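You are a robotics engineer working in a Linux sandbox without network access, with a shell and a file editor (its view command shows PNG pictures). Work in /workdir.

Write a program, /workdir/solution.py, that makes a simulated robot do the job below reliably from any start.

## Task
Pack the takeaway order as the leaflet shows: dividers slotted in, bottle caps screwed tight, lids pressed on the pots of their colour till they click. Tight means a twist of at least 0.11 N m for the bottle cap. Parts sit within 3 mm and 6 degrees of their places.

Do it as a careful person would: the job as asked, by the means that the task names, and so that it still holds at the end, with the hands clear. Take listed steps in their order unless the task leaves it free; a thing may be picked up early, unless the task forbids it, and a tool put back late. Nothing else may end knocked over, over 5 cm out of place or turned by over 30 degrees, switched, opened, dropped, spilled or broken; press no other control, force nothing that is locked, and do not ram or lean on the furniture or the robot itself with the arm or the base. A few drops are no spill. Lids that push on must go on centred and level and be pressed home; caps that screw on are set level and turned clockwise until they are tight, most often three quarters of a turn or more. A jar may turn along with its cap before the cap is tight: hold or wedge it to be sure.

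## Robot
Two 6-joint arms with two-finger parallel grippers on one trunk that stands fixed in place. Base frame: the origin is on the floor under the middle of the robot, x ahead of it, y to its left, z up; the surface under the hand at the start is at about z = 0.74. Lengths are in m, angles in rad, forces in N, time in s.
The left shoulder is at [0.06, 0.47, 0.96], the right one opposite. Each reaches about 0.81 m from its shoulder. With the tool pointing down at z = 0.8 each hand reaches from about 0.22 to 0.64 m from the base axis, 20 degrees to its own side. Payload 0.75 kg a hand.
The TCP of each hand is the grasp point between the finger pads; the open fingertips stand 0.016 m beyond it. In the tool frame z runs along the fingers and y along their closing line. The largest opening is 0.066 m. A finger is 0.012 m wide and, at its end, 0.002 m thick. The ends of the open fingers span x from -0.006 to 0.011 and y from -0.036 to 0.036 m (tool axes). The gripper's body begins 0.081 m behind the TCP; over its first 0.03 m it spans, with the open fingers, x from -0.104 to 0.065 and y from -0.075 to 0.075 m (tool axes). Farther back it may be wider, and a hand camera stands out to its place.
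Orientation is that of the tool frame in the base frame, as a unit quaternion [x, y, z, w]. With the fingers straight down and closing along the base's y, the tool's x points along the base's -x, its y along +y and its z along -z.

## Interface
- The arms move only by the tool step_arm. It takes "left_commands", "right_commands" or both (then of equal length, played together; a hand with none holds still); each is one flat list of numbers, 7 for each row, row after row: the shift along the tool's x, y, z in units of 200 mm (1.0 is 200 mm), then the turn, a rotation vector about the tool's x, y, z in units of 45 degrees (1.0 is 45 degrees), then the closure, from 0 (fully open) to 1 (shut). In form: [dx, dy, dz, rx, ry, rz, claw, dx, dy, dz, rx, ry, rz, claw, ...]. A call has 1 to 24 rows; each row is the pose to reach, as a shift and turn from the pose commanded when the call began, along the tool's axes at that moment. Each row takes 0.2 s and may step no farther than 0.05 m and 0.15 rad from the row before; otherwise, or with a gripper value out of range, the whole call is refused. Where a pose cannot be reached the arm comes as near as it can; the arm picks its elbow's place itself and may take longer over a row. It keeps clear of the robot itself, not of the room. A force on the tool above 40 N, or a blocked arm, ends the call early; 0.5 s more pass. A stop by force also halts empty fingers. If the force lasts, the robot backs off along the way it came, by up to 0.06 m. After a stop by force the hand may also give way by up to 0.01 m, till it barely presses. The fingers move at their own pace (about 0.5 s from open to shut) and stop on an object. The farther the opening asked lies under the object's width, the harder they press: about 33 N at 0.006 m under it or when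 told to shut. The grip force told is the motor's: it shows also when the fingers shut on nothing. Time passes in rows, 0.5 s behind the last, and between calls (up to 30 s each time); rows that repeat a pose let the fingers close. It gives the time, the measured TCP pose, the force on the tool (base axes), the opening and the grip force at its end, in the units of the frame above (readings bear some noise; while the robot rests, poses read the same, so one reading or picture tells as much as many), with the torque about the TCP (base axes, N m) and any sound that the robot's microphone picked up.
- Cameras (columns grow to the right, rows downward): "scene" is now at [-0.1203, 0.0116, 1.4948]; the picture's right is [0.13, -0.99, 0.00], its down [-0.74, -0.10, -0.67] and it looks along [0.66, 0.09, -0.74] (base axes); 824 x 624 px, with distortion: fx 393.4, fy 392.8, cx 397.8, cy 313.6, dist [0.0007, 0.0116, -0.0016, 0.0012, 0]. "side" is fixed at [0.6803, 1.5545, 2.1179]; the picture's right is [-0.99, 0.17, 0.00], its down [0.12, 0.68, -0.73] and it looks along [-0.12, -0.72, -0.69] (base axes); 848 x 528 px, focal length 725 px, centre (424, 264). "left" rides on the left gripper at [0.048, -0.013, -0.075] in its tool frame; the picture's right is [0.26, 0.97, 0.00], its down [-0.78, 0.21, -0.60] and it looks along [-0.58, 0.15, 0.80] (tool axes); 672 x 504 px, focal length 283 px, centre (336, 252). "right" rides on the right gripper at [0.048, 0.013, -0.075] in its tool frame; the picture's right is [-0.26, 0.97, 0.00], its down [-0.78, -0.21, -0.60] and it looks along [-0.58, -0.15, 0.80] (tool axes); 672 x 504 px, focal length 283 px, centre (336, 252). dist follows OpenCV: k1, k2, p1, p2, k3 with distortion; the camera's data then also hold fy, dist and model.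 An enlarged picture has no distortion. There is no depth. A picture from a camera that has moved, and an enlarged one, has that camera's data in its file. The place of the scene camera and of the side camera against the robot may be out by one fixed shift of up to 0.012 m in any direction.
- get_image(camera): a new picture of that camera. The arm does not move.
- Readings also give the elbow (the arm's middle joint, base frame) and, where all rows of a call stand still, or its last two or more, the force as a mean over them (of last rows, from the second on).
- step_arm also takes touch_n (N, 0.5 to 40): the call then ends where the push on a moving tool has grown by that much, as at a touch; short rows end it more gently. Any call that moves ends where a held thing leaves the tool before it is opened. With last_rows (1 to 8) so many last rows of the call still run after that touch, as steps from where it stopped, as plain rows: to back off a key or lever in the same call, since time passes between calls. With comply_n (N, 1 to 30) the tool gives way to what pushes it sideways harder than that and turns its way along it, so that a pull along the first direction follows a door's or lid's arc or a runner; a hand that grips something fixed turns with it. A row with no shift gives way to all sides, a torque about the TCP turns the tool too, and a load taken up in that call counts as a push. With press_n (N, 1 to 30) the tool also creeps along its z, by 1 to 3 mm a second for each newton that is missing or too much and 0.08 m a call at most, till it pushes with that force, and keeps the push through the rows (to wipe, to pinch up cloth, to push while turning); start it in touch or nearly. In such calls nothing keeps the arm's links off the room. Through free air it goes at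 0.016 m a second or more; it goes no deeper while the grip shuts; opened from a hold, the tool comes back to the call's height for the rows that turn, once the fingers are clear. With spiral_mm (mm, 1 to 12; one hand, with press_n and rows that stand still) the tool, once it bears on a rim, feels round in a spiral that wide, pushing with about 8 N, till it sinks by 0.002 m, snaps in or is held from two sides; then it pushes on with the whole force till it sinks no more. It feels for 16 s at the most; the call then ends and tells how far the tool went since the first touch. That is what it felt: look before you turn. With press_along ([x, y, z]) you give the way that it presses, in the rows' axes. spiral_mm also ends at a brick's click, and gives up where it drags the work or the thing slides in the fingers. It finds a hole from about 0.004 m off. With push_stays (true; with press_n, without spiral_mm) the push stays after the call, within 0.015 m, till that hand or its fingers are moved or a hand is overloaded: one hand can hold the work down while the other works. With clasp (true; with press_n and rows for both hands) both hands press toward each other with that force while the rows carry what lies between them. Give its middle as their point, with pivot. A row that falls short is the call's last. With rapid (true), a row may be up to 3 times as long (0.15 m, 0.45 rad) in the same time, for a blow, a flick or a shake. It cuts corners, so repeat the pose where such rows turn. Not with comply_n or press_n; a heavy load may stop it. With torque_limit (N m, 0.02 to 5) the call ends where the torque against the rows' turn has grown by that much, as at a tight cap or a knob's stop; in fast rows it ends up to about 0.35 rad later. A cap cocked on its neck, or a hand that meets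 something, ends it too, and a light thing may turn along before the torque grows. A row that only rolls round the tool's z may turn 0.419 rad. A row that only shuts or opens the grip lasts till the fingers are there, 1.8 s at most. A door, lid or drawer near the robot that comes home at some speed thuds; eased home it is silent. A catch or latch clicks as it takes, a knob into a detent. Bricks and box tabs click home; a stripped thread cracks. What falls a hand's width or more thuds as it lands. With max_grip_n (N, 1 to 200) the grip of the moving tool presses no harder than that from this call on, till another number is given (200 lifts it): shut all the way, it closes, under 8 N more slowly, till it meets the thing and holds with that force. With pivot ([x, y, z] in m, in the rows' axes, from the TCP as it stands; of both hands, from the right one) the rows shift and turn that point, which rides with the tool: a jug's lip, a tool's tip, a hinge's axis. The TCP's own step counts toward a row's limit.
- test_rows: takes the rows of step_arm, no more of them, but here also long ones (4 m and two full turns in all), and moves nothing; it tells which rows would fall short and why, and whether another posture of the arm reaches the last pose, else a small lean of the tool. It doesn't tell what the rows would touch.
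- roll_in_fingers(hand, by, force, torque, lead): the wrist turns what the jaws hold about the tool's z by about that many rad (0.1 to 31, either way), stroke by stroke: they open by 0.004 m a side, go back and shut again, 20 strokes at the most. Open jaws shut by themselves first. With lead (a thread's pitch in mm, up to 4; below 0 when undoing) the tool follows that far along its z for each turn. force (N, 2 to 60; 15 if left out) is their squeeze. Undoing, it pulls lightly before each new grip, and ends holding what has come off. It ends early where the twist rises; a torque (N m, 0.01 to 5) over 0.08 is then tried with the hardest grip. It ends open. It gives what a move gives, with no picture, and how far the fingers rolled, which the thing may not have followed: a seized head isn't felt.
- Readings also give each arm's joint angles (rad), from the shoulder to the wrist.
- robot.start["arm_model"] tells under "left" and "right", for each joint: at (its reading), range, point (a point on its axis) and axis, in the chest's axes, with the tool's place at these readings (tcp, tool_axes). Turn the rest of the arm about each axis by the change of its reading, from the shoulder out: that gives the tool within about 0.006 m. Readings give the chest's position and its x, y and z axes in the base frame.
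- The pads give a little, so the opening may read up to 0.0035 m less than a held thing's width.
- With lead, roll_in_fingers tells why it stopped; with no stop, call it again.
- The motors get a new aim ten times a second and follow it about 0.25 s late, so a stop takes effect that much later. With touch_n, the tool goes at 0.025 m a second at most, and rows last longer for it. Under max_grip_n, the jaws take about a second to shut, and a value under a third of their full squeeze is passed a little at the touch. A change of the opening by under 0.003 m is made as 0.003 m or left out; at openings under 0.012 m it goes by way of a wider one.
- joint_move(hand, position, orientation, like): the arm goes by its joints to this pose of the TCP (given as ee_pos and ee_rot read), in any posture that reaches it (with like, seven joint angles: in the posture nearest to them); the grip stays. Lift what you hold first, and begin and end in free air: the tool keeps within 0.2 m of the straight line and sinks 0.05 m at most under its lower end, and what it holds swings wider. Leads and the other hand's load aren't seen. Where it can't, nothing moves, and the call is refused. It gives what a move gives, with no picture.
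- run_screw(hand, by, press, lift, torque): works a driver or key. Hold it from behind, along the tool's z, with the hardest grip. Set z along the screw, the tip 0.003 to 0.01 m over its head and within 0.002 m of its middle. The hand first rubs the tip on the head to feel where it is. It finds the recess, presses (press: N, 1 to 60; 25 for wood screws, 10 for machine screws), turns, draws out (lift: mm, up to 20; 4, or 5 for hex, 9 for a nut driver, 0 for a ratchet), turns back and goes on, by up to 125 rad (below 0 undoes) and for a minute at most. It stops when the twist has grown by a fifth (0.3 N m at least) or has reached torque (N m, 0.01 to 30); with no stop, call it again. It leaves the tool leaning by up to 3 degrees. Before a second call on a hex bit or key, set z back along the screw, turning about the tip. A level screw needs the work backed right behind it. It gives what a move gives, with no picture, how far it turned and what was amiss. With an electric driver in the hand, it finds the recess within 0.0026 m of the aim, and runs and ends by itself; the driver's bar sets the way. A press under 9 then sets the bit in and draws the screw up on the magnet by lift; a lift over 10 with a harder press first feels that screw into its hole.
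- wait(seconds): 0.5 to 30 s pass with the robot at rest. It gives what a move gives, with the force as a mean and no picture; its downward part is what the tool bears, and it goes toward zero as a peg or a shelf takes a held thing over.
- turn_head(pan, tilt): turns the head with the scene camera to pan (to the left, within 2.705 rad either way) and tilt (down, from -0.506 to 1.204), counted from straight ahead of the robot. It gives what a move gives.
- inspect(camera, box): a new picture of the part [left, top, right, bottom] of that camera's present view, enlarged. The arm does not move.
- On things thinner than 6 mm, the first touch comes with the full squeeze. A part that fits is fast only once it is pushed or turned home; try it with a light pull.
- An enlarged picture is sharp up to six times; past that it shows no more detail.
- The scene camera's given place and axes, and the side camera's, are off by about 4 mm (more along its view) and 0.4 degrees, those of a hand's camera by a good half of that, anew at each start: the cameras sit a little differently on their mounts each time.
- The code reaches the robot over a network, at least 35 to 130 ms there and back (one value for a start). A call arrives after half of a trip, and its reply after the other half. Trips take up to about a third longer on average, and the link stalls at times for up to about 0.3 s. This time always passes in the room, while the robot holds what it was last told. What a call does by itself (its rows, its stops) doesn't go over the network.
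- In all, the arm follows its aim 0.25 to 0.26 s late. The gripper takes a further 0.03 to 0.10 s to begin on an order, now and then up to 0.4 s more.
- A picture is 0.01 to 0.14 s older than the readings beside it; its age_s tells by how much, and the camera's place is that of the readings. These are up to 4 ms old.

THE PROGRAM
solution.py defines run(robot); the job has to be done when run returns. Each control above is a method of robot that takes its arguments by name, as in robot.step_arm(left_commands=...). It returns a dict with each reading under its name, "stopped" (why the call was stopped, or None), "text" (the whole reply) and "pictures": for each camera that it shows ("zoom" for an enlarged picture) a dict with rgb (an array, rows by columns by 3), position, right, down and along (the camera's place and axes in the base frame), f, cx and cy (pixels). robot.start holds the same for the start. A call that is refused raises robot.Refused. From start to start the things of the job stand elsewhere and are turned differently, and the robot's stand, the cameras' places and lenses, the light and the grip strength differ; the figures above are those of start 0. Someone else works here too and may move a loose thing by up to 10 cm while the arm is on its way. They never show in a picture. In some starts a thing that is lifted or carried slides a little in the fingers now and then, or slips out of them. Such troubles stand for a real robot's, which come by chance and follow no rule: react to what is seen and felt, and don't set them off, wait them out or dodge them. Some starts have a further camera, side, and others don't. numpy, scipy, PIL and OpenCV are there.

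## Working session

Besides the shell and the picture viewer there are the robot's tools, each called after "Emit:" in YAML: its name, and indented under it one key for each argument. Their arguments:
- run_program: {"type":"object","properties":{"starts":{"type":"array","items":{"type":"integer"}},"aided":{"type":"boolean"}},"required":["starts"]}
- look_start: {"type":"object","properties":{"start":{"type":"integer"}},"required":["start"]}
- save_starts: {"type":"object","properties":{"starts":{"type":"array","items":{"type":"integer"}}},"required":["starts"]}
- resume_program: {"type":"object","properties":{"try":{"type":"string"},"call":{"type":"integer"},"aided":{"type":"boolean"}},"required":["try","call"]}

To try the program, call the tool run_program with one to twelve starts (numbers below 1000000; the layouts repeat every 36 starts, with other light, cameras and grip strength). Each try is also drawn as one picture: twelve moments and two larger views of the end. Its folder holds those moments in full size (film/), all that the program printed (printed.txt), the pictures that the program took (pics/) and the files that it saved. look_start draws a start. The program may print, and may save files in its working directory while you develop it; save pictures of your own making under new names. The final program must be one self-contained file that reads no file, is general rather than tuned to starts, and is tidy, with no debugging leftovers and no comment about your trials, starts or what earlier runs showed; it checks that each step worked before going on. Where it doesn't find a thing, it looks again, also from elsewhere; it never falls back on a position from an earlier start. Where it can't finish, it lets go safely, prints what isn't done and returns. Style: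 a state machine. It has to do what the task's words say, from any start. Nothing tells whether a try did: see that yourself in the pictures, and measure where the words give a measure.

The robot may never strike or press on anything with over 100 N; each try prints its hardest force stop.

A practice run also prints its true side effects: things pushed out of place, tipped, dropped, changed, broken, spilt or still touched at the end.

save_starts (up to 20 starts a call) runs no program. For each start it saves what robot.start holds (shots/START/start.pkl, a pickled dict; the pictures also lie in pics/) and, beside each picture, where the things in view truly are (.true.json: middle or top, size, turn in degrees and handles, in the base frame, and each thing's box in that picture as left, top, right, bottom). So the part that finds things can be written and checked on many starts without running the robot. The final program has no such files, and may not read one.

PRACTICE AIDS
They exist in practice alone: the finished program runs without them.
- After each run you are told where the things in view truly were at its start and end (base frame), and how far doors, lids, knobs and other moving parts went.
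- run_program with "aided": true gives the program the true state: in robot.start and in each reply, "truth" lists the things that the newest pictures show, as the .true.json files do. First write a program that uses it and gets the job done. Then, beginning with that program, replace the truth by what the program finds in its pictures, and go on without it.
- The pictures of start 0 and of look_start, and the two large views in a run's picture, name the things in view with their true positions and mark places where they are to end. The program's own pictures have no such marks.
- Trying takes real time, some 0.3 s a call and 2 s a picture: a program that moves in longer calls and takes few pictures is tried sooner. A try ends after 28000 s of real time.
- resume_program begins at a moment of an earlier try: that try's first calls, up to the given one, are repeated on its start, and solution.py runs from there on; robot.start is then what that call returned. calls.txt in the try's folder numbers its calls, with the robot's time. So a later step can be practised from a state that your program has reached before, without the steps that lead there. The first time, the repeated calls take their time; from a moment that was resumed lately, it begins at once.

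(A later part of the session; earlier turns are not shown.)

```bash
cd /workdir; cat src/55_arm.py src/60_world.py
```

```text
# --------------------------------------------------------------------------------------------------------- arm

JOINT_BIAS = np.array([0.7, 0.35, 0.5, 2.3, 2.0, 2.5]) * DEG
JOINT_DRIFT = np.array([0.07, 0.1, 0.12, 0.18, 0.18, 0.15]) * DEG
FRICTION = np.array([2.3, 14.0, 5.5, 3.4, 3.3, 2.5]) * 1e-3     # by how much each joint trails its command, rad


def blend(a, b, t):
    """The pose at share t of the way from a to b, with the wrist's centre going straight."""
    R = a[:3, :3] @ Rotation.from_rotvec(t * to_twist(inv(a) @ b)[3:]).as_matrix()
    wrist = (1 - t) * carry(a, [0, 0, -HAND]) + t * carry(b, [0, 0, -HAND])
    return pose(R, wrist + HAND * R[:, 2])


def length_in_rows(a, b, stride, swing):
    x = to_twist(inv(a) @ b)
    return max(norm(x[:3]) / stride, norm(x[3:]) / swing)


def resample(path, stride, swing, ease=False):
    """Evenly timed poses along a path, without its first one."""
    run = np.r_[0, np.cumsum([length_in_rows(a, b, stride, swing) + 1e-6 for a, b in zip(path, path[1:])])]
    if ease:
        t = np.linspace(0, 1, int(np.ceil(1.5 * run[-1])) + 2)[1:]
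        marks = run[-1] * t * t * (3 - 2 * t)
    else:
        marks = np.concatenate([np.linspace(a, b, int(np.ceil(b - a)) + 1)[1:] for a, b in zip(run, run[1:])])
    legs = np.clip(np.searchsorted(run, marks - 1e-9) - 1, 0, len(path) - 2)
    return [blend(path[k], path[k + 1], (m - run[k]) / (run[k + 1] - run[k])) for k, m in zip(legs, marks)]


class Arm:
    """One arm: where it truly is, and moves that make up for the friction in its joints."""

    def __init__(self, world, name):
        self.world, self.name, self.side = world, name, SIDES[name]
        self.base = Frame(world.belief, pose(p=shoulder(self.side)), sigmas(6, 2, 0.12, 0.05))
        self.bias = JointError(world.belief, JOINT_BIAS)
        self.drift = JointError(world.belief, JOINT_DRIFT)
        mount = from_twist(np.array(CAMERA_MOUNTS[name]))
        self.camera = Camera(world.belief, name, mount, sigmas(3, 4, 0.3, 0.3), self)
        self.palm = Body(*PALM, carry(mount, LENS_HOUSING))
        self.reading = None
        self.lag = np.zeros(6)          # command minus reading
        self.claw = 0.0
        self.held = None

    def read(self, reply):
        q = np.delete(reply[self.name + '_joint angles'], 2)
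        _, _, tool, axes, points = link_poses(self.side, q)
        J = np.cross(axes, tool[:3, 3] - points).T
        missing = reply[self.name + '_ee_pos'] - shoulder(self.side) - tool[:3, 3]
        q = q + J.T @ np.linalg.solve(J @ J.T + 0.01 * np.eye(3), missing)
        if self.reading is not None:
            way = norm((q - self.reading) * [1, 1, 1, 0.6, 0.6, 0.4])
            keep = np.exp(-way / 1.2) if way > 2e-3 else 1.0
            self.drift.value = self.drift.value * keep
            self.world.belief.loosen(self.drift, JOINT_DRIFT * np.sqrt(1 - keep ** 2), keep)
        self.reading = q
        self.opening = reply[self.name + '_grip_width']
        self.force = np.array(reply[self.name + '_contact_force'])
        self.torque = np.array(reply[self.name + '_ft_torque'])

    @property
    def error(self):
        return self.bias.value + self.drift.value

    @property
    def pose(self):
        return self.pose_at(self.reading)

    def pose_at(self, reading):
        return self.base.pose @ forward(self.side, reading + self.error)

    def sensitivity(self):
        _, _, _, axes, points = link_poses(self.side, self.reading + self.error)
        J = self.base.sensitivity()
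        J[:, self.bias.span] = J[:, self.drift.span] = adjoint(self.base.pose) @ np.c_[np.cross(points, axes), axes].T
        return J

    def finger(self, s):
        return self.pose @ shift(y=s * self.opening / 2)

    def bodies(self):
        upper, forearm, tool = self.base.pose @ link_poses(self.side, self.reading + self.error)[:3]
        return [(FINGER_BODIES[1], self.finger(1)), (FINGER_BODIES[-1], self.finger(-1)), (self.palm, tool),
                (FOREARM_BODY, forearm), (UPPER_ARM_BODY, upper)]

    def joints_for(self, tools):
        return inverse(self.side, inv(self.base.pose) @ tools) - self.error

    def reaches(self, tools, margin=0.0):
        q = self.joints_for(tools)
        return np.all((q >= JOINT_LOW + margin) & (q <= JOINT_HIGH - margin), -1)

    def send(self, commands, **options):
        """Plays commanded poses, given as they would read, in one call."""
        start = inv(forward(self.side, self.reading + self.lag))
        rows = [np.r_[to_twist(start @ c) / np.repeat([0.2, np.pi / 4], 3), self.claw] for c in commands]
        reply = self.world.robot.step_arm(**{self.name + '_commands': np.ravel(rows).tolist()}, **options)
        self.world.read(reply)
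        return reply

    def follow(self, joints, **options):
        """Takes the joints through these readings. Each is led by as much as it trails in its direction."""
        last, lag, commands = self.reading, self.lag, [forward(self.side, self.reading + self.lag)]
        marks = []
        for q in joints:
            way = np.sign(q - last) * (np.abs(q - last) > 6e-4)
            lag, last = np.where(way == 0, lag, way * FRICTION), np.where(way == 0, last, q)
            steps = resample([commands[-1], forward(self.side, last + lag)], 0.046, 0.14)
            commands += steps
            marks += [way] * len(steps)
        for k in range(0, len(marks), 24):
            before, part = self.reading, commands[k + 1:k + 25]
            reply = self.send(part, **options)
            self.note_lag(part[-1], self.reading - before, marks[k:k + 24], reply['stopped'])
            if reply['stopped']:
                break
        return reply

    def note_lag(self, command, moved, ways, stopped):
        """A joint that has just turned trails by its friction; what else it lacks is sag, or chance if the move was short."""
        way = np.zeros(6)
        for step in ways:
            way = np.where(step == 0, way, step)
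        lag = wrap(inverse(self.side, command) - self.reading)
        trust = np.clip(np.abs(moved).max() / 0.15, 0.4, 1) * (way != 0)
        self.lag = np.zeros(6) if stopped else lag + trust * (way * FRICTION - lag)

    def wrist_fix(self, frame, goal):
        """Joint readings at which the wrist alone has put a frame in the tool straight above a goal, and turned like it."""
        M = self.pose @ frame
        axes, points = link_poses(self.side, self.reading + self.error)[3:]
        rates = np.c_[np.cross(axes, M[:3, 3] - self.base.position - points)[:, :2], axes[:, 2]]
        miss = np.r_[(goal - M)[:2, 3], wrap(yaw_of(goal) - yaw_of(M))]
        return self.reading + np.r_[0, 0, 0, np.linalg.solve(rates[3:].T, miss)]

    def set_opening(self, opening):
        self.claw = float(np.clip(1 - opening / OPENING, 0, 1))

    def grip(self, opening, **options):
        self.set_opening(opening)
        return self.send([forward(self.side, self.reading + self.lag)], **options)


# ------------------------------------------------------------------------------------------------------- world

INVENTORY = (['carrier', 'leaflet', 'rack', 'long divider'] + 2 * ['short divider'] + 3 * ['bottle']
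             + [c + part for part in (' pot', ' lid') for c in SAUCES] + 2 * ['toast'] + 3 * ['cap'])


ON_TABLE = sigmas(7, 0.4, 0.3, 6)
RACK_SLOTS = [shift(0, y, 7 * MM) for y in (0.04, 0.0, -0.04)]
TABLE_LOW, TABLE_HIGH = np.array([0.17, -0.62]), np.array([0.86, 0.85])


def given_pose(picture):
    u, _, v = np.linalg.svd(np.stack([picture['right'], picture['down'], picture['along']], 1))
    return pose(u @ v, picture['position'])


class World:
    """What is known of the robot and the things, and the looking that keeps it up to date."""

    def __init__(self, robot):
        self.robot = robot
        self.rng = np.random.default_rng(0)
        self.belief = Filter()
        self.arms = [Arm(self, name) for name in SIDES]
        pictures = robot.start['pictures']
        self.scene = Camera(self.belief, 'scene', given_pose(pictures['scene']), sigmas(8, 10, 0.5, 0.5))
        for camera in [self.scene] + [arm.camera for arm in self.arms]:
            camera.lens = View(pictures[camera.name], np.ones(3))
            camera.lens.rgb = None
            camera.grey = np.full(3, 128.0)
        self.things = [Thing(self.belief, kind) for kind in INVENTORY]
        self.carrier, self.leaflet, self.rack = self.things[:3]
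        for divider, slot in zip(self.things[3:6], RACK_SLOTS):
            divider.reset(self.rack, slot, sigmas(1, 0.4, 1, 0.5))
            divider.found = True
        self.table = np.array([[0.29, -0.25], [0.29, 0.25]])
        self.read(robot.start)

    def read(self, reply):
        for arm in self.arms:
            arm.read(reply)

    def photograph(self, camera, around=None):
        """A new picture, enlarged to the part that shows some points if they are given."""
        lens = camera.lens
        if around is None:
            return self.robot.get_image(camera=camera.name)['pictures'][camera.name]
        pixels = lens.project(carry(inv(camera.pose), around))
        low, high = np.clip(pixels.min(0), 0, lens.size), np.clip(pixels.max(0), 0, lens.size)
        size = lens.size * np.clip(((high - low + 12) / lens.size).max(), 1 / 5, 0.98)
        low = np.clip((low + high - size) / 2, 0, lens.size - size)
        corners = [int(round(v)) for v in (*low, *(low + size))]
        return self.robot.inspect(camera=camera.name, box=corners)['pictures']['zoom']

    def bodies(self, camera):
        """Everything that may stand in the way of a view: body, pose and the thing that it is, if any."""
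        robot = [(PLATFORM, np.eye(4))] + [(body, M) for arm in self.arms for body, M in arm.bodies()
                                           if body is not arm.palm or camera is not arm.camera]
        return [(*part, None) for part in robot] + [(t.shape.body, t.pose, t) for t in self.things if t.known]

    def obstacles(self, *but):
        standing = [t for t in self.things if t.known and not t.carried_by and t not in but]
        return [(PLATFORM, np.eye(4))] + [(t.shape.body, t.pose) for t in standing]

    def on_table(self, points):
        """Whether points lie over that part of the table which is spanned by the things that have stood on it."""
        feet = [carry(t.pose, t.shape.body.corners)[:, :2] for t in self.things if t.known and t.parent is None]
        feet = np.concatenate(feet + [self.table])
        hull = ConvexHull(feet)
        self.table = feet[hull.vertices]
        return np.all(points[..., :2] @ hull.equations[:, :2].T + hull.equations[:, 2] < 0, -1)

    def member(self, camera, thing, company, bodies):
        """A thing as one of a company that moves with its first, and the bodies that may hide it or blend with it."""
        C, M, shape = camera.pose, thing.pose, thing.shape
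        ray = carry(M, shape.body.middle) - C[:3, 3]
        wide = np.arcsin(min(1, (shape.body.radius + 0.03) / norm(ray)))
        screens = []
        for body, B, other in bodies:
            towards = carry(B, body.middle) - C[:3, 3]
            apart = np.arccos(np.clip(ray @ towards / norm(ray) / norm(towards), -1, 1))
            near = norm(towards) < body.radius or apart < wide + np.arcsin(body.radius / norm(towards))
            if near and other is not thing:
                alike = other is not None and other.shape.colour in ALIKE[shape.colour]
                screens.append((body, inv(B) @ C, alike, inv(B) @ M if other in company else None))
        return shape, inv(company[0].pose) @ M, screens

    def group(self, camera, company):
        bodies = self.bodies(camera)
        return [self.member(camera, thing, company, bodies) for thing in company]

    def riders(self, thing):
        return [other for other in self.things if other.rides_on(thing)]

    def fit(self, view, camera, thing, riders=()):
        group = self.group(camera, [thing, *riders])
        return fit_group(view, group, inv(camera.pose) @ thing.pose, thing.doubt(camera), self.rng)

    def table_grey(self, camera, picture):
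        view, C = View(picture, np.full(3, 128.0)), camera.pose
        pixels = np.stack(np.meshgrid(*[np.arange(8, n - 8, 12) for n in view.size]), -1).reshape(-1, 2)
        rays = np.c_[(pixels - view.centre) / view.f, np.ones(len(pixels))] @ C[:3, :3].T
        spots = C[:2, 3] + rays[:, :2] * (TABLE - C[2, 3]) / np.minimum(rays[:, 2:], -1e-3)
        free = ~view.covered([(body, inv(C) @ B) for body, B, *_ in self.bodies(camera)], 6)[pixels[:, 1], pixels[:, 0]]
        colours = view.rgb[pixels[:, 1], pixels[:, 0]]
        tint = np.abs(colours / (colours.mean(1, keepdims=True) + 1) - camera.grey / camera.grey.mean()).max(1)
        bare = free & (tint < 0.14) & np.all((spots > [0.27, -0.4]) & (spots < [0.8, 0.62]), 1)
        if bare.sum() > 40:
            camera.grey = np.median(colours[bare], 0)
        return camera.grey

    def absorb(self, A, fit, floor):
        """Puts a fit into the filter, but trusts it no further than the standard deviations of the floor."""
        damping = inv(np.eye(6) + fit.weight * floor ** 2)
        self.belief.update(A, damping @ fit.weight, damping @ fit.pull)

    def measure(self, view, camera, thing):
        """Fits a thing near where it is expected. The fit counts only if most of its edges show."""
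        fit = self.fit(view, camera, thing)
        if fit and fit.good:
            blur = 0.3 * norm(thing.position - camera.position)
            floor = thing.shape.vagueness * sigmas(0.15 + blur, 0.3 + blur, 0.25, 0.1)
            self.absorb(thing.sensitivity_from(camera), fit, floor)
        return fit

    def measure_fingers(self, view, arm):
        for s, shape in FINGER_SHAPES.items():
            M = inv(arm.camera.local) @ shift(y=s * arm.opening / 2)
            A = np.zeros((6, len(self.belief.cov)))
            A[:, arm.camera.span] = -adjoint(inv(M))
            fit = fit_group(view, [(shape, np.eye(4), [])], M, A @ self.belief.cov @ A.T, self.rng)
            if fit and fit.good:
                self.absorb(A, fit, sigmas(0.15, 0.2, 0.15, 0.15))

    def lock(self, view, camera, things):
        """Roughly finds a camera's pose from all standing things at once, so that no single one misleads it."""
        anchor, group = things[0], self.group(camera, things)
        M, cov = inv(camera.pose) @ anchor.pose, anchor.doubt(camera)
        edges = Edges(view, group, M)
        if len(edges) > 30 and edges.spread(cov) > 2.5:
            fit = fit_group(view, group, M, cov, self.rng)
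            if fit.share < 0.4:
                return False
            self.absorb(anchor.sensitivity_from(camera), fit, sigmas(1.5, 1.5, 0.4, 0.4))
        return True

    def look(self, camera, around=None):
        """Takes a picture, brings every thing in it up to date and searches it for those that are missing."""
        picture = self.photograph(camera, around)
        view = View(picture, self.table_grey(camera, picture))
        arm = camera.parent
        if arm and around is None and not arm.held:
            self.measure_fingers(view, arm)
        for thing in self.things:
            thing.fit = None
        known = [t for t in self.things if t.known and t is not self.leaflet]
        standing = [t for t in known if not t.carried_by]
        if arm and standing and not self.lock(view, camera, standing):
            return view
        for thing in known:
            thing.fit = self.measure(view, camera, thing)
        for thing in known:
            if thing.fit and thing.fit.absent and thing.parent is None:
                thing.found = False
        for thing in self.things:
            if not thing.found:
                self.search(view, camera, thing)
        return view

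    def search(self, view, camera, thing):
        """Tries the likeliest few poses on the table for a missing thing and whatever rides on it."""
        to_camera, riders = inv(camera.pose), self.riders(thing)
        scale = view.f / norm(carry(to_camera, [0.45, camera.position[1], TABLE]))
        verdict = np.int8(view.shows(thing.shape.colour, scale))
        verdict[(verdict == 0) & (view.shows('table', scale) if riders else True)] = -1
        verdict[view.covered([(body, to_camera @ B) for body, B, *_ in self.bodies(camera)], 2)] = 0
        tried = []
        for M in self.proposals(view, to_camera, thing, verdict):
            if len(tried) < 5 and all(norm((M - other)[:3, 3]) > 0.02 or abs(wrap(yaw_of(M) - yaw_of(other), np.pi)) > 0.3
                                      for other in tried):
                tried.append(M)
        thing.found, best = True, None
        for M in tried + [M @ spin(np.pi) for M in tried if riders and not thing.shape.round]:
            thing.reset(None, M, ON_TABLE)
            fit = self.fit(view, camera, thing, riders)
            if fit and fit.good and fit.matched >= 20 and (best is None or fit.merit > best[0]):
                speaks_for, against = colour_match(view, thing.shape, to_camera @ M @ from_twist(fit.twist), verdict)
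                if against < 0.3 * speaks_for:
                    best = fit.merit, M @ from_twist(fit.twist)
            if best and best[0] > 0.75 and not riders:
                break
        thing.found = best is not None
        if best:
            thing.reset(None, upright([*best[1][:2, 3], TABLE], yaw_of(best[1])), ON_TABLE)
            thing.fit = self.fit(view, camera, thing, riders)
            if thing.fit and thing is not self.leaflet:
                thing.loosen(sigmas(50, 0, 0, 0))
                self.absorb(thing.sensitivity_from(camera), thing.fit, sigmas(0.8, 0.8, 0.4, 0.3))

    def proposals(self, view, to_camera, thing, verdict):
        """Poses on the table at which the picture has a thing's colour, the likeliest first."""
        shape = thing.shape
        step = np.clip(shape.body.radius / 8, 5 * MM, 10 * MM)
        x, y = np.meshgrid(*[np.arange(a, b, step) for a, b in zip(TABLE_LOW, TABLE_HIGH)])
        spots = np.c_[x.ravel(), y.ravel(), np.full(x.size, TABLE)]
        facing = -np.pi / 2 if thing.kind == 'leaflet' else 0.0
        seen = carry(to_camera, spots + turn(2, facing) @ shape.probes.mean(0))
        size = int(np.clip(view.f * shape.size[:2].min() / 2 / np.median(norm(seen, axis=1)), 3, 99))
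        density = cv2.blur(np.float32(verdict > 0), (size, size))
        spots = spots[view.look_up(density, seen) > 0.2]
        for other in self.things:
            if other.known:
                spots = spots[other.shape.body.distance(carry(inv(other.pose), spots + [0, 0, 2 * MM])) > 0.01]
        yaws = [0.0] if shape.round else facing + np.arange(-24, 25, 4) * DEG if facing else np.arange(-90, 90, 9) * DEG
        poses = upright(spots[:, None], np.array(yaws)).reshape(-1, 4, 4)
        merit = []
        for part in np.array_split(poses, 1 + len(poses) // 4000):
            speaks_for, against = colour_match(view, shape, to_camera @ part, verdict)
            merit.append(np.where((speaks_for > 0.3) & (against < 0.5 * speaks_for), speaks_for - against, 0))
        merit = np.concatenate(merit)
        order = np.argsort(-merit)[:1500]
        return poses[order[merit[order] > 0]]
```

```bash
cd /workdir; cat src/70_planning.py src/75_order.py
```

```text
# ---------------------------------------------------------------------------------------------------- planning

PAD = np.array([3.6, 0, 14]) * MM       # middle of the fingertips' pads, in the tool's frame
FINGER_POINTS = np.concatenate([skin(FINGERTIP, 5 * MM), skin(KNUCKLE, 12 * MM)])
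PALM_POINTS = np.concatenate([skin(part, 18 * MM) for part in PALM])
LEANS = np.array([0, 8, -8, 15, -15, 22, -22, 29, -29, 36, 43, 50]) * DEG
HEADINGS = np.arange(48) * np.pi / 24
FLIPS = np.array([0, np.pi])


@dataclass
class Grip:
    """How a kind of thing is held. Lengths are in millimetres."""
    width: float
    height: float               # of the fingertips above its foot
    force: float
    spare: float                # by how much the fingers are wider as they come
    slack: float                # and as they leave
    rise: float                 # from where they hold it to where they are clear of it, in metres
    play: np.ndarray            # standard deviations of its pose in its place
    gates: tuple                # heights over its place at which it enters something, with tolerances along x and y
    offsets: tuple = (0,)       # places along its length
    lean: float = 50

    def grasps(self):
        """Poses of the tool in the thing's frame, and how awkward each is."""
        lean, offset = (v.ravel() for v in np.meshgrid(LEANS[np.abs(LEANS) <= self.lean * DEG + 1e-6], self.offsets))
        R = pointing(0 * lean, lean)
        pads = np.c_[offset, 0 * offset, self.height + 2 * np.cos(lean) + 5 * np.abs(np.sin(lean))] * MM
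        return pose(R, pads - R @ PAD), (lean / (22 * DEG)) ** 2 + (offset / 30) ** 2


GRIPS = {
    'long divider': Grip(3, 22, 30, 18, 9, 0.04, sigmas(0.5, 1, 1, 0.3), ((31, 0.8, 3), (15, 3, 0.8)),
                         (0, 16, -16, 48, -48, 62, -62)),
    'short divider': Grip(3, 22, 30, 18, 9, 0.04, sigmas(0.5, 1, 2, 2), ((38, 0.8, 2), (19, 3, 0.8)),
                          (16, -16, 22, -22, 30, -30, 40, -40, 50, -50)),
    'toast': Grip(29, 52, 5, 24, 12, 0.05, sigmas(2.5, 0.7, 1.5, 1.5), ((38, 3, 1.5), (0, 1, 1)), (0, 12, -12, 24, -24)),
    'bottle': Grip(54, 62, 25, 12, 9, 0.07, sigmas(2, 0.5, 0.7, 1), ((38, 2, 2), (0, 1, 1))),
    'cap': Grip(36, 3, 20, 18, 10, 0.035, sigmas(1, 2.5, 2, 1), ((11, 0.8, 0.8),)),
    **{c + ' pot': Grip(51, 39, 12, 14, 7, 0.035, sigmas(2, 0.5, 0.7, 1), ((38, 3, 3), (0, 1, 1))) for c in SAUCES},
    **{c + ' lid': Grip(58.5, 2, 12, 7.5, 5, 0.03, sigmas(1, 2.5, 2, 1), ((7, 0.8, 0.8),)) for c in SAUCES},
}


def finger_points(opening):
    half = FINGER_POINTS + [0, opening / 2, 0]
    return np.concatenate([half, half * [1, -1, 1]])


def palm_points(arm):
    return np.concatenate([PALM_POINTS, carry(arm.camera.local, skin(LENS_HOUSING, 11 * MM))])


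def clearance(poses, points, obstacles, far=0.03):
    """The least distance between some points, at each of their poses, and the obstacles; at most `far`."""
    least = np.full(len(poses), far)
    middle = (points.min(0) + points.max(0)) / 2
    centres, radius = carry(poses, middle), norm(points - middle, axis=1).max()
    for body, M in obstacles:
        near = body.distance(carry(inv(M), centres), radius + far) < radius + far
        if near.any():
            distances = body.distance(carry(inv(M) @ poses[near], points), far)
            least[near] = np.minimum(least[near], distances.min(1))
    return least


def reach_cost(arm, tools, rise):
    """How awkward it is for an arm to hold the tool at each pose and to lift it from there; infinite if it can't."""
    q = arm.joints_for(tools)
    fine = arm.reaches(tools, 0.07) & arm.reaches(shift(z=rise) @ tools, 0.03)
    return np.where(fine, (np.maximum(1.0 - q[..., 2], 0) / 0.25) ** 2 + (q[..., 5] / 2.2) ** 2, np.inf)


def stance_cost(arm, tools, opening, obstacles, target, rise):
    """Like reach_cost, with what a narrow space around the hand adds. The fingers may come near the target."""
    cost = reach_cost(arm, tools, rise)
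    fine = np.isfinite(cost)
    if fine.any():
        poses, palm, fingers = tools[fine], palm_points(arm), finger_points(opening)
        upper = np.concatenate([palm, fingers[fingers[:, 2] < -0.03]])
        room = np.min([clearance(poses, fingers, obstacles, 0.012),
                       clearance(poses, palm, obstacles + [target], 0.016) - 4 * MM,
                       carry(poses, upper)[..., 2].min(1) - TABLE - 4 * MM], 0)
        cost[fine] += np.where(room > 1 * MM, (np.maximum(9 * MM - room, 0) / (2.5 * MM)) ** 2, np.inf)
    return cost


def stances(arm, thing, M, opening, obstacles, rise):
    """For each grasp of a thing that stands at M, the cost of its best heading, and that heading."""
    grasps, _ = GRIPS[thing.kind].grasps()
    turns = HEADINGS if thing.shape.round else FLIPS
    tools = M @ spin(turns)[None] @ grasps[:, None]
    cost = stance_cost(arm, tools.reshape(-1, 4, 4), opening * MM, obstacles, (thing.shape.body, M), rise)
    cost = cost.reshape(len(grasps), -1)
    return cost.min(1), turns[cost.argmin(1)]


def sweep(arm, a, b, count):
    """Poses from a to b, swung round the shoulder, that tip nothing which is upright at both ends."""
    centre, ends = arm.base.position, []
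    for tool in (a, b):
        x, y, z = carry(tool, [0, 0, -HAND]) - centre
        bearing = np.arctan2(y, x)
        ends.append([bearing, np.hypot(x, y), z, bearing + wrap(heading_of(tool) - bearing)])
    t = np.linspace(0, 1, count)[:, None]
    bearing, radius, z, heading = ((1 - t) * ends[0] + t * ends[1]).T
    first, last = (turn(2, -end[3]) @ tool[:3, :3] for end, tool in zip(ends, (a, b)))
    R = turn(2, heading) @ first @ Rotation.from_rotvec(t * Rotation.from_matrix(first.T @ last).as_rotvec()).as_matrix()
    wrist = centre + np.c_[radius * np.cos(bearing), radius * np.sin(bearing), z]
    return pose(R, wrist + HAND * R[..., 2])


def find_path(arm, goal, load, obstacles):
    """A way across everything, from straight above the tool to straight above a goal. None if there is none."""
    start = arm.pose
    points = np.concatenate([finger_points(arm.opening)[::2], palm_points(arm), load])
    count = 3 + int(max(norm((goal - start)[:3, 3]) / 0.015, np.abs(arm.joints_for(goal) - arm.reading).max() / 0.06))
    across = sweep(arm, start, goal, count)
    inwards = arm.base.position - across[:, :3, 3]
    inwards = inwards * [1, 1, 0] / norm(inwards[:, :2], axis=1)[:, None]
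    along = np.linspace(0, 1, count)
    hump = np.clip(4 * np.minimum(along, 1 - along), 0, 1)
    for margin in (0.025, 0.015, 0.008, 0.004):
        for retreat in (0.0, 0.04, 0.09, 0.16):
            path = pose(p=retreat * hump[:, None] * inwards) @ across
            lifts = np.zeros(count)
            for _ in range(30):
                poses = shift(z=lifts) @ path
                room = np.minimum(clearance(poses, points, obstacles), carry(poses, points)[..., 2].min(1) - TABLE)
                if room.min() >= margin:
                    break
                lifts[room < margin] += 0.01
            heights = arch(path[:, 2, 3] + lifts)
            path = shift(z=heights - path[:, 2, 3]) @ path
            if room.min() >= margin and arm.reaches(path).all():
                return path
    return None


def arch(heights):
    """The lowest curve above the heights that never sags, held level for a little longer round each peak."""
    padded = np.pad(heights, 1, 'edge')
    heights = np.max([padded[:-2], padded[1:-1], padded[2:]], 0)
    i, j, k = np.meshgrid(*[np.arange(len(heights))] * 3, indexing='ij', sparse=True)
    chords = heights[i] + (heights[j] - heights[i]) * (k - i) / np.maximum(j - i, 1)
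    return np.where((i <= k) & (k <= j), chords, -np.inf).max((0, 1))


# ------------------------------------------------------------------------------------------------------- order

COLUMNS = (-65, 0, 65)
CAP_SEAT = 109 * MM
LID_SEAT = 45 * MM


@dataclass(eq=False)
class Slot:
    """A place that the leaflet shows: in the carrier, or on the thing in the slot below."""
    kind: str
    place: np.ndarray
    below: 'Slot' = None
    thing: Thing = None
    done: bool = False
    tries: int = 0


def leaflet_steps():
    """The leaflet's steps, each a list of slots that may be filled in any order."""
    def in_carrier(kind, x, y, yaw=0):
        return Slot(kind, upright((x * MM, y * MM, FLOOR), yaw * DEG))

    bottles = [in_carrier('bottle', x, 32.5) for x in COLUMNS]
    pots = [in_carrier(colour + ' pot', x, -32.5) for colour, x in zip(SAUCES, COLUMNS)]
    return [[in_carrier('long divider', 0, 0)],
            [in_carrier('short divider', x, 0, 90) for x in (-32.5, 32.5)],
            [in_carrier('toast', x, 0, 90) for x in (-117, 117)],
            bottles,
            [Slot('cap', shift(z=CAP_SEAT), bottle) for bottle in bottles],
            pots,
            [Slot(colour + ' lid', shift(z=LID_SEAT), pot) for colour, pot in zip(SAUCES, pots)]]


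@dataclass
class Move:
    """One arm takes one thing to a place: in the frame of `onto`, or on the table if that is None."""
    cost: float
    thing: Thing = None
    arm: Arm = None
    grasp: np.ndarray = None    # the tool in the thing's frame
    pick_turn: float = 0.0      # of that frame about the thing's axis, where it stands
    set_turn: float = 0.0       # and where it is to go
    onto: Thing = None
    place: np.ndarray = None
    slot: Slot = None

    @property
    def source(self):
        return level(self.thing.pose) @ spin(self.pick_turn)

    @property
    def target(self):
        return level(self.place if self.onto is None else self.onto.pose @ self.place) @ spin(self.set_turn)


class Planner:
    """Chooses moves from what the world holds at one moment."""

    def __init__(self, world):
        self.world = world
        self.pickings = {}

    def picking(self, arm, thing):
        if (arm, thing) not in self.pickings:
            grip = GRIPS[thing.kind]
            self.pickings[arm, thing] = stances(arm, thing, level(thing.pose), grip.width + grip.spare,
                                                self.world.obstacles(thing), grip.rise)
        return self.pickings[arm, thing]

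    def setting(self, arm, thing, M, obstacles=None):
        grip = GRIPS[thing.kind]
        obstacles = self.world.obstacles(thing) if obstacles is None else obstacles
        return stances(arm, thing, level(M), grip.width + grip.slack, obstacles, 0.05)

    @staticmethod
    def join(arm, thing, picking, setting):
        grasps, awkward = GRIPS[thing.kind].grasps()
        cost = awkward + picking[0] + setting[0]
        k = cost.argmin()
        return Move(cost[k], thing, arm, grasps[k], picking[1][k], setting[1][k])

    def free_things(self, kind):
        return [thing for thing in self.world.things if thing.kind == kind and thing.known and not thing.slot]

    def fill(self, slot):
        """The best first move towards filling a slot."""
        onto = slot.below.thing if slot.below else self.world.carrier
        things, best = self.free_things(slot.kind), Move(np.inf)
        settings = {arm: self.setting(arm, things[0], onto.pose @ slot.place) for arm in self.world.arms}
        for arm, thing in itertools.product(self.world.arms, things):
            move = self.join(arm, thing, self.picking(arm, thing), settings[arm])
            if move.cost < best.cost:
                best = replace(move, onto=onto, place=slot.place, slot=slot)
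        if best.cost > RELAY_COST + 4 and 'divider' not in slot.kind:
            for thing in things:
                best = min(best, self.relay(thing, settings), key=lambda move: move.cost)
        return best

    def relay(self, thing, settings):
        """A move to a free spot on the table from which another grasp can take the thing on."""
        grasps, awkward = GRIPS[thing.kind].grasps()
        first = min(self.world.arms, key=lambda arm: (awkward + self.picking(arm, thing)[0]).min())
        second = min(self.world.arms, key=lambda arm: (awkward + settings[arm][0]).min())
        spots = self.free_spots(thing)
        turns = HEADINGS[::4] if thing.shape.round else FLIPS
        tools = spots[:, None, None] @ spin(turns)[None, :, None] @ grasps[None, None]
        bound = sum((reach_cost(arm, tools, 0.05).min(1) + awkward + other).min(1)
                    for arm, other in ((first, self.picking(first, thing)[0]), (second, settings[second][0])))
        best, grip = Move(np.inf), GRIPS[thing.kind]
        for k in np.argsort(bound)[:12]:
            if bound[k] + RELAY_COST < best.cost:
                there = [stances(arm, thing, spots[k], grip.width + grip.spare, self.world.obstacles(thing), grip.rise)
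                         for arm in (first, second)]
                move = self.join(first, thing, self.picking(first, thing), there[0])
                cost = RELAY_COST + move.cost + self.join(second, thing, there[1], settings[second]).cost
                if cost < best.cost:
                    best = replace(move, cost=cost, place=spots[k])
        return best

    def free_spots(self, thing):
        """Poses on the table with room round them."""
        x, y = np.meshgrid(*[np.arange(a, b, 0.02) for a, b in zip(TABLE_LOW, TABLE_HIGH)])
        yaws = np.zeros(1) if thing.shape.round else np.arange(6) * np.pi / 6
        spots = upright(np.c_[x.ravel(), y.ravel(), np.full(x.size, TABLE)][:, None], yaws).reshape(-1, 4, 4)
        spots = spots[self.world.on_table(carry(spots, thing.shape.body.corners * [0.6, 1, 1])).all(1)]
        return spots[clearance(spots, thing.shape.skin, self.world.obstacles(thing)) > 0.01]


RELAY_COST = 6.0
```

```bash
cd /workdir; cat src/80_job.py; cat dev/harness.py dev/x_cap.py dev/x_run.py dev/resume.py dev/build.sh
```

```text
# --------------------------------------------------------------------------------------------------------- job

class Trouble(Exception):
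    """A step didn't work out."""


class State(Enum):
    SURVEY = auto()
    ARRANGE = auto()
    CHOOSE = auto()
    APPROACH = auto()
    GRIP = auto()
    CARRY = auto()
    SET = auto()
    SCREW = auto()
    RELEASE = auto()
    PRESS = auto()
    CHECK = auto()
    REVIEW = auto()
    RECOVER = auto()
    GIVE_UP = auto()
    DONE = auto()


TABLE_VIEWS = [box((200, 800), (-600, 820), (740, 860))] + [box((200, 800), ys, (740, 800))
                                                            for ys in ((-220, 380), (-620, -100), (260, 840))]


BLOCKED = 12.0      # N


def watching(target, at):
    """A pose of the tool from which the hand's camera has a target in view, clear of the fingers."""
    d = np.subtract(target, at)
    return pose(pointing(np.arctan2(d[1], d[0]), np.arctan2(np.hypot(*d[:2]), -d[2]) - 22 * DEG), at)


class Job:
    def __init__(self, robot):
        self.world = World(robot)
        self.steps = leaflet_steps()
        self.state = State.SURVEY
        self.move = None
        self.parked = set()

    def run(self):
        while self.state is not State.DONE:
            self.step()

    def step(self):
        try:
            self.state = getattr(self, self.state.name.lower())()
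        except Trouble as trouble:
            print(f'{self.state.name.lower()}: {trouble}')
            self.state = State.RECOVER

    # ---- motion

    def follow(self, arm, joints, **options):
        self.parked.discard(arm)
        reply = arm.follow(joints, **options)
        if reply['stopped']:
            raise Trouble(reply['stopped'])
        return reply

    def go(self, arm, path):
        return self.follow(arm, arm.joints_for(np.array(resample([arm.pose, *path], 0.036, 0.12, ease=True))))

    def travel(self, arm, goal):
        """Takes the tool, over everything, to straight above a goal."""
        load = carry(arm.held.local, arm.held.shape.skin) if arm.held else np.zeros((0, 3))
        path = find_path(arm, goal, load, self.world.obstacles())
        if path is None:
            raise Trouble('there is no free way')
        if path[0, 2, 3] > arm.pose[2, 3] + 8 * MM:
            self.go(arm, path[:1])
        self.go(arm, path[1:])

    def park(self, arm):
        if arm not in self.parked:
            self.travel(arm, watching([0.43, 0.08, 0.76], [0.25, 0.48 * arm.side, 1.1]))
            self.parked.add(arm)

    def other(self, arm):
        return self.world.arms[arm is self.world.arms[0]]

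    def reach(self, arm, frame, goal, speed=0.03):
        """Moves a frame that is fixed in the tool straight to a goal, at so much a row. Returns its miss."""
        rows = resample([arm.pose, goal @ inv(frame)], speed, 0.1, ease=norm((arm.pose @ frame - goal)[:3, 3]) > 2 * speed)
        self.follow(arm, arm.joints_for(np.array(rows)))
        return carry(inv(goal), (arm.pose @ frame)[:3, 3])

    def settle(self, arm, frame, goal, tolerance, tries=6, slack=3 * MM):
        """Brings such a frame to a goal, within a tolerance along the goal's x and y, and a slack in height."""
        for _ in range(tries):
            miss = carry(inv(goal), (arm.pose @ frame)[:3, 3])
            fix = arm.wrist_fix(frame, goal)
            near = abs(miss[2]) < slack and np.abs(fix - arm.reading).max() < 0.03
            if near and np.all(np.abs(miss[:2]) < tolerance) and lean_of(inv(goal) @ arm.pose @ frame) < 1.2 * DEG:
                return True
            if near and lean_of(inv(goal) @ arm.pose_at(fix) @ frame) < 1 * DEG:
                self.follow(arm, [fix])
            else:
                self.reach(arm, frame, goal, 0.012)
        return False

    # ---- states

    def survey(self):
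        world = self.world
        for arm in world.arms:
            self.park(arm)
        for region in TABLE_VIEWS:
            world.look(world.scene, region)
        for arm in world.arms:
            world.look(arm.camera)
        missing = [thing.kind for thing in world.things if not thing.known]
        if missing:
            raise Trouble(f'not found: {missing}')
        return State.CHOOSE if self.move else State.ARRANGE

    def arrange(self):
        """Either long side of the carrier may be its back: takes the one that leaves the hands more room."""
        world, planner = self.world, Planner(self.world)
        costs = []
        for flip in FLIPS:
            obstacles, cost = [(PLATFORM, np.eye(4)), (world.carrier.shape.body, world.carrier.pose)], 0.0
            for slot in itertools.chain(*self.steps):
                M = world.carrier.pose @ spin(flip) @ (slot.below.place if slot.below else np.eye(4)) @ slot.place
                thing = planner.free_things(slot.kind)[0]
                awkward = GRIPS[slot.kind].grasps()[1]
                cost += min(100, *[(awkward + planner.setting(arm, thing, M, obstacles)[0]).min() for arm in world.arms])
                obstacles.append((thing.shape.body, M))
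            costs.append(cost)
        for slot in itertools.chain(*self.steps):
            if not slot.below:
                slot.place = spin(FLIPS[np.argmin(costs)]) @ slot.place
        return State.CHOOSE

    def choose(self):
        """Of the leaflet's present step, the slot that is hardest to fill comes first."""
        for step in self.steps:
            planner = Planner(self.world)
            moves = [planner.fill(slot) for slot in step if not slot.done]
            if moves:
                self.move = max(moves, key=lambda move: move.cost)
                if self.move.thing is None:
                    raise Trouble(f'no hand can bring the {step[0].kind} to its place')
                return State.APPROACH
        return State.REVIEW

    def approach(self):
        move, world = self.move, self.world
        arm, thing, grip = move.arm, move.thing, GRIPS[move.thing.kind]
        self.park(self.other(arm))
        arm.set_opening((grip.width + grip.spare) * MM)
        planned = thing.position
        self.travel(arm, shift(z=grip.rise) @ move.source @ move.grasp)
        for _ in range(3):
            world.look(arm.camera)
            if not thing.known or not (thing.fit and thing.fit.good) or norm(thing.position - planned) > 0.015:
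                raise Trouble(f'the {thing.kind} is not where it was')
            hover = shift(z=grip.rise) @ move.source
            if norm((arm.pose @ inv(move.grasp) - hover)[:3, 3]) < 8 * MM:
                break
            self.reach(arm, inv(move.grasp), hover, 0.015)
        return State.GRIP

    def grip(self):
        move, world = self.move, self.world
        arm, thing, grip = move.arm, move.thing, GRIPS[move.thing.kind]
        source, frame = move.source, inv(move.grasp)
        room = np.array([4, np.clip(grip.spare / 2 - 2.5, 1, 3)]) * MM
        self.settle(arm, frame, shift(z=thing.shape.size[2] - grip.height * MM + 7 * MM) @ source, room, slack=4 * MM)
        self.settle(arm, frame, source, np.array([2, 1.2]) * MM, slack=2 * MM)
        arm.grip(0, max_grip_n=grip.force)
        if not -5 < arm.opening / MM - grip.width < 3 or arm.opening < 0.5 * MM:
            raise Trouble(f'the fingers have missed the {thing.kind}')
        off = to_twist(move.grasp @ inv(arm.pose) @ source)
        thing.reset(arm, frame @ from_twist(off * [1, 0, 1, 0, 1, 0]), np.array([1, 0.5, 1, 15, 25, 10]) * MM)
        arm.held = thing
        self.go(arm, [shift(z=0.03) @ arm.pose])
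        world.look(arm.camera)
        return State.CARRY

    def gates(self):
        return GRIPS[self.move.thing.kind].gates if self.move.slot else ((0, 4, 4),)

    def watch(self):
        """Looks at the held thing over its place; a divider is edge on to its own hand, so also from elsewhere."""
        move, world = self.move, self.world
        if 'divider' in move.thing.kind:
            for camera in (world.scene, self.other(move.arm).camera):
                world.look(camera, carry(world.carrier.pose, box((-140, 140), (-70, 70), (0, 90))))
        world.look(move.arm.camera)

    def carry(self):
        move, world = self.move, self.world
        arm, thing = move.arm, move.thing
        hover = shift(z=self.gates()[0][0] * MM + 10 * MM)
        self.travel(arm, hover @ move.target @ inv(thing.local))
        world.look(arm.camera)
        for _ in range(3):
            self.reach(arm, thing.local, hover @ move.target, 0.015)
            self.watch()
            if norm((thing.pose - hover @ move.target)[:3, 3]) < 5 * MM:
                break
        return State.SET

    def height(self):
        return (self.move.thing.pose - self.move.target)[2, 3]

    def sink(self, to, below):
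        """Lowers the held thing towards a height, leaning on it a little if need be. Tells whether it got below another."""
        move = self.move
        for extra in (0, 2 * MM, 4 * MM):
            self.reach(move.arm, move.thing.local, shift(z=to - extra) @ move.target, 0.006)
            note(self, '   sink', to / MM, extra / MM, (carry(inv(move.target), move.thing.position) / MM).round(1), move.arm.force)
            if self.height() < below or move.arm.force[2] > BLOCKED:
                break
        return self.height() < below

    def enter(self, gate, tolerance):
        """Lines the held thing up just above an opening, or above the floor, and lowers it through."""
        move = self.move
        n = self.world.robot.n
        ok = self.settle(move.arm, move.thing.local, shift(z=gate + 6 * MM) @ move.target, tolerance)
        note(self, '   settle', ok, self.world.robot.n - n, (carry(inv(move.target), move.thing.position) / MM).round(1))
        return gate == 0 or self.sink(gate - 6 * MM, gate - 3 * MM)

    def set(self):
        move, world = self.move, self.world
        arm, thing = move.arm, move.thing
        for _ in range(6):
            gates = [gate for gate in np.array(self.gates()) * MM if gate[0] < self.height()]
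            if all(self.enter(gate[0], gate[1:]) for gate in gates):
                if thing.kind == 'cap' and move.slot:
                    return State.SCREW
                if self.sink(-1 * MM, 2 * MM):
                    return State.RELEASE
            gate = min(gate[0] * MM for gate in self.gates() if gate[0] * MM > self.height() - 6 * MM or gate == self.gates()[0])
            self.reach(arm, thing.local, shift(z=max(gate, self.height()) + 8 * MM) @ move.target)
            world.carrier.loosen(sigmas(1.5, 0, 0, 0.7))
            thing.loosen(np.array([0.7, 0.2, 1.5, 5, 50, 5]) * MM)
            self.watch()
        raise Trouble(f'the {thing.kind} does not go in')

    def screw(self):
        return State.RELEASE

    def release(self):
        move, world = self.move, self.world
        arm, thing, grip = move.arm, move.thing, GRIPS[move.thing.kind]
        arm.lag = np.clip(arm.lag, -FRICTION, FRICTION)
        arm.grip((grip.width + grip.slack) * MM)
        arm.held = None
        if move.slot:
            world.carrier.loosen(sigmas(2, 0, 0, 1))
            thing.reset(move.onto, move.place @ spin(move.set_turn), GRIPS[thing.kind].play)
        else:
            thing.attach(None)
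            thing.loosen(sigmas(1, 1.5, 1.5, 1))
        self.go(arm, [shift(z=grip.rise) @ arm.pose])
        return State.CHECK

    def check(self):
        move, world = self.move, self.world
        world.look(move.arm.camera)
        if move.slot:
            move.slot.thing, move.thing.slot, move.slot.done = move.thing, move.slot, True
        return State.CHOOSE

    def review(self):
        for arm in self.world.arms:
            self.park(arm)
        return State.DONE

    def recover(self):
        return State.DONE


# ---- development harness
import pickle, time, io, base64, zlib, traceback
np.set_printoptions(precision=4, suppress=True, linewidth=200)
RESUME=None
class Recorder:
    def __init__(s, robot):
        s.robot=robot; s.start=robot.start; s.Refused=robot.Refused; s.log=[('start',{},s.pack(robot.start))]; s.truth=robot.start.get('truth'); s.n=0; s.spent=0; s.marks=[]; s.looks=[]; s.notes=[]; s.clock=robot.start.get('clock',0)
    def pack(s,r):
        r=dict(r)
        if r.get('pictures'): r['pictures']={k:{**p,'rgb':cv2.imencode('.png',p['rgb'],[cv2.IMWRITE_PNG_COMPRESSION,1])[1].tobytes()} for k,p in r['pictures'].items()}
        return r
    def __getattr__(s,name):
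        f=getattr(s.robot,name)
        def call(**kw):
            t=time.time(); r=f(**kw); s.spent+=time.time()-t; s.n+=1; s.log.append((name,kw,s.pack(r))); s.clock=r.get('clock',s.clock); s.last=r
            if 'truth' in r: s.truth=r['truth']
            return r
        return call
    def save(s,**extra):
        pickle.dump(dict(log=s.log,marks=s.marks,looks=s.looks,notes=s.notes,**extra),open('log.pkl','wb'))
def freeze(job):
    names={id(v):('shape',k) for k,v in SHAPES.items()}
    class P(pickle.Pickler):
        def persistent_id(s,o):
            if o is job.world.robot: return ('robot',0)
            if isinstance(o,type) and globals().get(o.__name__) is o and o.__module__==Job.__module__: return ('class',o.__name__)
            if isinstance(o,State): return ('state',o.name)
            return names.get(id(o))
    f=io.BytesIO(); P(f,2).dump(job); return zlib.compress(f.getvalue(),1)
def thaw(data,robot):
    class U(pickle.Unpickler):
        def persistent_load(s,p): return {'robot':lambda k:robot,'shape':SHAPES.get,'class':globals().get,'state':lambda k:State[k]}[p[0]](p[1])
    return U(io.BytesIO(zlib.decompress(data))).load()
def note(job,*a):
    r=job.world.robot; r.notes.append('%4d %6.1f '%(r.n,r.clock)+' '.join(map(str,a)))
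def drive(job,stop=lambda job:False):
    r=job.world.robot
    try:
        while job.state is not State.DONE and not stop(job):
            r.marks.append((r.n,job.state.name,freeze(job)))
            m=job.move; st=job.state
            job.step()
            m=job.move
            if m and m.thing:
                t=m.thing; extra=''
                if st is State.CHOOSE: extra='%s cost %.1f lean %.0f off %.0f %s'%(m.arm.name,m.cost,lean_of(m.grasp@pose(turn(0,np.pi)))/DEG,carry(m.grasp,PAD)[0]/MM,'' if m.slot else 'RELAY')
                elif st is State.GRIP: extra='open %.1f inhand %s'%(m.arm.opening/MM,(to_twist(m.grasp@t.local)/np.repeat([MM,DEG],3)).round(1))
                elif st.name in('CARRY','SET','CHECK','SCREW','PRESS'):
                    e=to_twist(inv(m.target)@t.pose)/np.repeat([MM,DEG],3); extra='err %s'%e.round(1)
                if t.fit and st is not State.CHOOSE: extra+=' fit %d/%d'%(t.fit.matched,t.fit.expected)
                note(job,st.name,t.kind,extra)
            else: note(job,st.name)
    except Exception: print(traceback.format_exc()[-1500:])
    r.marks.append((r.n,job.state.name,freeze(job)))
JOB=[]; _look=World.look
def logged_look(w,camera,around=None,**kw):
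    if JOB: w.robot.looks.append((w.robot.n+1,camera.name,around,kw,freeze(JOB[0])))
    return _look(w,camera,around,**kw)
World.look=logged_look
def begin(robot):
    JOB.append(begin2(robot)); return JOB[0]
def begin2(robot):
    robot=Recorder(robot)
    if RESUME:
        robot.n=RESUME[0]; return thaw(base64.b64decode(RESUME[1]),robot)
    return Job(robot)
def finish(job):
    r=job.world.robot; r.save(first=RESUME[0] if RESUME else 0); open('notes.txt','w').write('\n'.join(r.notes)+'\n'); print('calls',r.n,'clock',r.clock,'done',sum(s.done for st in job.steps for s in st))
import re
def tell(job,what,pic=True):
    w=job.world; m=job.move; r=w.robot.last; a=m.arm
    if pic: w.photograph(w.scene,carry(m.target,box((-50,50),(-50,50),(-110,40))))
    T=[t for t in w.robot.truth if t['name'] in('ayran bottle','bottle cap') and norm(np.array(t['centre'][:2])-m.target[:2,3])<.02] if pic else []
    T.sort(key=lambda t:t['name'])
    note(job,what,'h %.1f head %.0f'%(job.height()/MM,heading_of(a.pose)/DEG),'xy',((m.thing.pose-m.target)[:2,3]/MM).round(1),'F',a.force.round(),'Tz',a.torque[2],'lag',(a.lag*1e3).round().astype(int),r['stopped'] or '',
         'b %s y%.0f t%.0f c z%.0f t%.0f rel %.0f'%((np.array(T[0]['centre'])*1e3).astype(int),T[0]['yaw'],T[0]['tilt'],T[1]['centre'][2]*1e3,T[1]['tilt'],(T[1]['yaw']-T[0]['yaw'])%360) if len(T)==2 else '',*[l for l in r['text'].split('\n') if not re.match('left|right|chest|head|clock',l)])
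def raw(a,C,**kw):
    r=a.send(C,**kw); a.lag=wrap(inverse(a.side,C[-1])-a.reading); return r
def cmd(a): return forward(a.side,a.reading+a.lag)
def roll(a,angle,**kw):
    c=cmd(a); return raw(a,[c@spin(t) for t in np.linspace(0,angle,int(abs(angle)/(7.6*DEG))+2)[1:]],**kw)
def centre(job,n=2):
    m=job.move
    for k in range(n):
        e=(m.target-m.thing.pose)[:2,3]
        if norm(e)>1*MM: raw(m.arm,[shift(*e)@cmd(m.arm)])
def regrip(job,heading):
    m=job.move; a=m.arm; w=job.world; t=m.thing
    a.lag=np.zeros(6); a.grip(52*MM); a.held=None; t.attach(m.onto); m.onto.loosen(sigmas(2,0,0.3,0))
    job.reach(a,np.eye(4),shift(z=0.025)@a.pose)
    job.go(a,[pose(pointing(heading,0),t.position+[0,0,0.045])]); w.look(a.camera)
    G=pose(pointing(heading,0),[0,0,0.019]); P=upright(t.position)
    job.settle(a,inv(G),shift(z=0.006)@P,0.8*MM); job.settle(a,inv(G),P,0.8*MM,slack=1.5*MM)
    a.grip(0,max_grip_n=200); t.attach(a); a.held=t; a.lag=np.zeros(6); a.grip(0)
def run(robot):
    job=begin(robot)
    try:
        m=job.move; a=m.arm; tell2=lambda s,p=True: tell(job,s,p)
        h=heading_of(a.pose); q5=a.reading[5]; note(job,'q',a.reading)
        H=[x for x in h+np.arange(-170,171,5)*DEG if abs(x-h-q5*-a.side)<9 and a.reaches(pose(pointing(x,0),a.pose[:3,3]),0.1)]
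        q=[a.joints_for(pose(pointing(x,0),a.pose[:3,3]))[5] for x in H]
        h0=H[int(np.argmax(np.array(q)*a.side))]; note(job,'start heading',h0/DEG)
        regrip(job,h0); tell2('gripped')
        for k in range(4): roll(a,20*DEG); tell2('free')
        raw(a,[shift(z=-0.008)@cmd(a)]); tell2('press',0); centre(job); tell2('centred',0)
        for k in range(8): roll(a,30*DEG); tell2('pressed'); centre(job,1)
        regrip(job,h0); tell2('gripped')
        raw(a,[shift(z=-0.010)@cmd(a)]); tell2('press',0); centre(job); tell2('centred',0)
        for k in range(5): roll(a,30*DEG); tell2('pressed'); centre(job,1)
        raw(a,[shift(z=-0.006)@cmd(a)]); tell2('press',0); centre(job); tell2('centred',0)
        for k in range(5): roll(a,30*DEG); tell2('pressed'); centre(job,1)
    except Exception: print(traceback.format_exc()[-800:])
    finish(job)
def run(robot):
    job=begin(robot); drive(job,lambda j: j.state is State.SET and j.move.thing.kind=='cap' and j.move.slot); finish(job)
"""resume.py RUN CALL [STATE]: writes /tmp/resume.py with the job as it was after that call."""
import sys,pickle,base64
D=pickle.load(open(f'/workdir/runs/{sys.argv[1]}/log.pkl','rb')); n=int(sys.argv[2])
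m=[m for m in D['marks'] if m[0]==n and (len(sys.argv)<4 or m[1]==sys.argv[3])][0]
open('/tmp/resume.py','w').write('RESUME=(%d,%r)\n'%(n,base64.b64encode(m[2]).decode())); print(m[1],len(m[2]))
#!/bin/bash
# build.sh [extra files]: solution.py = src + extra
cd /workdir; cat src/[0-9]*.py "$@" > solution.py; python3 -m py_compile solution.py && wc -l solution.py
```

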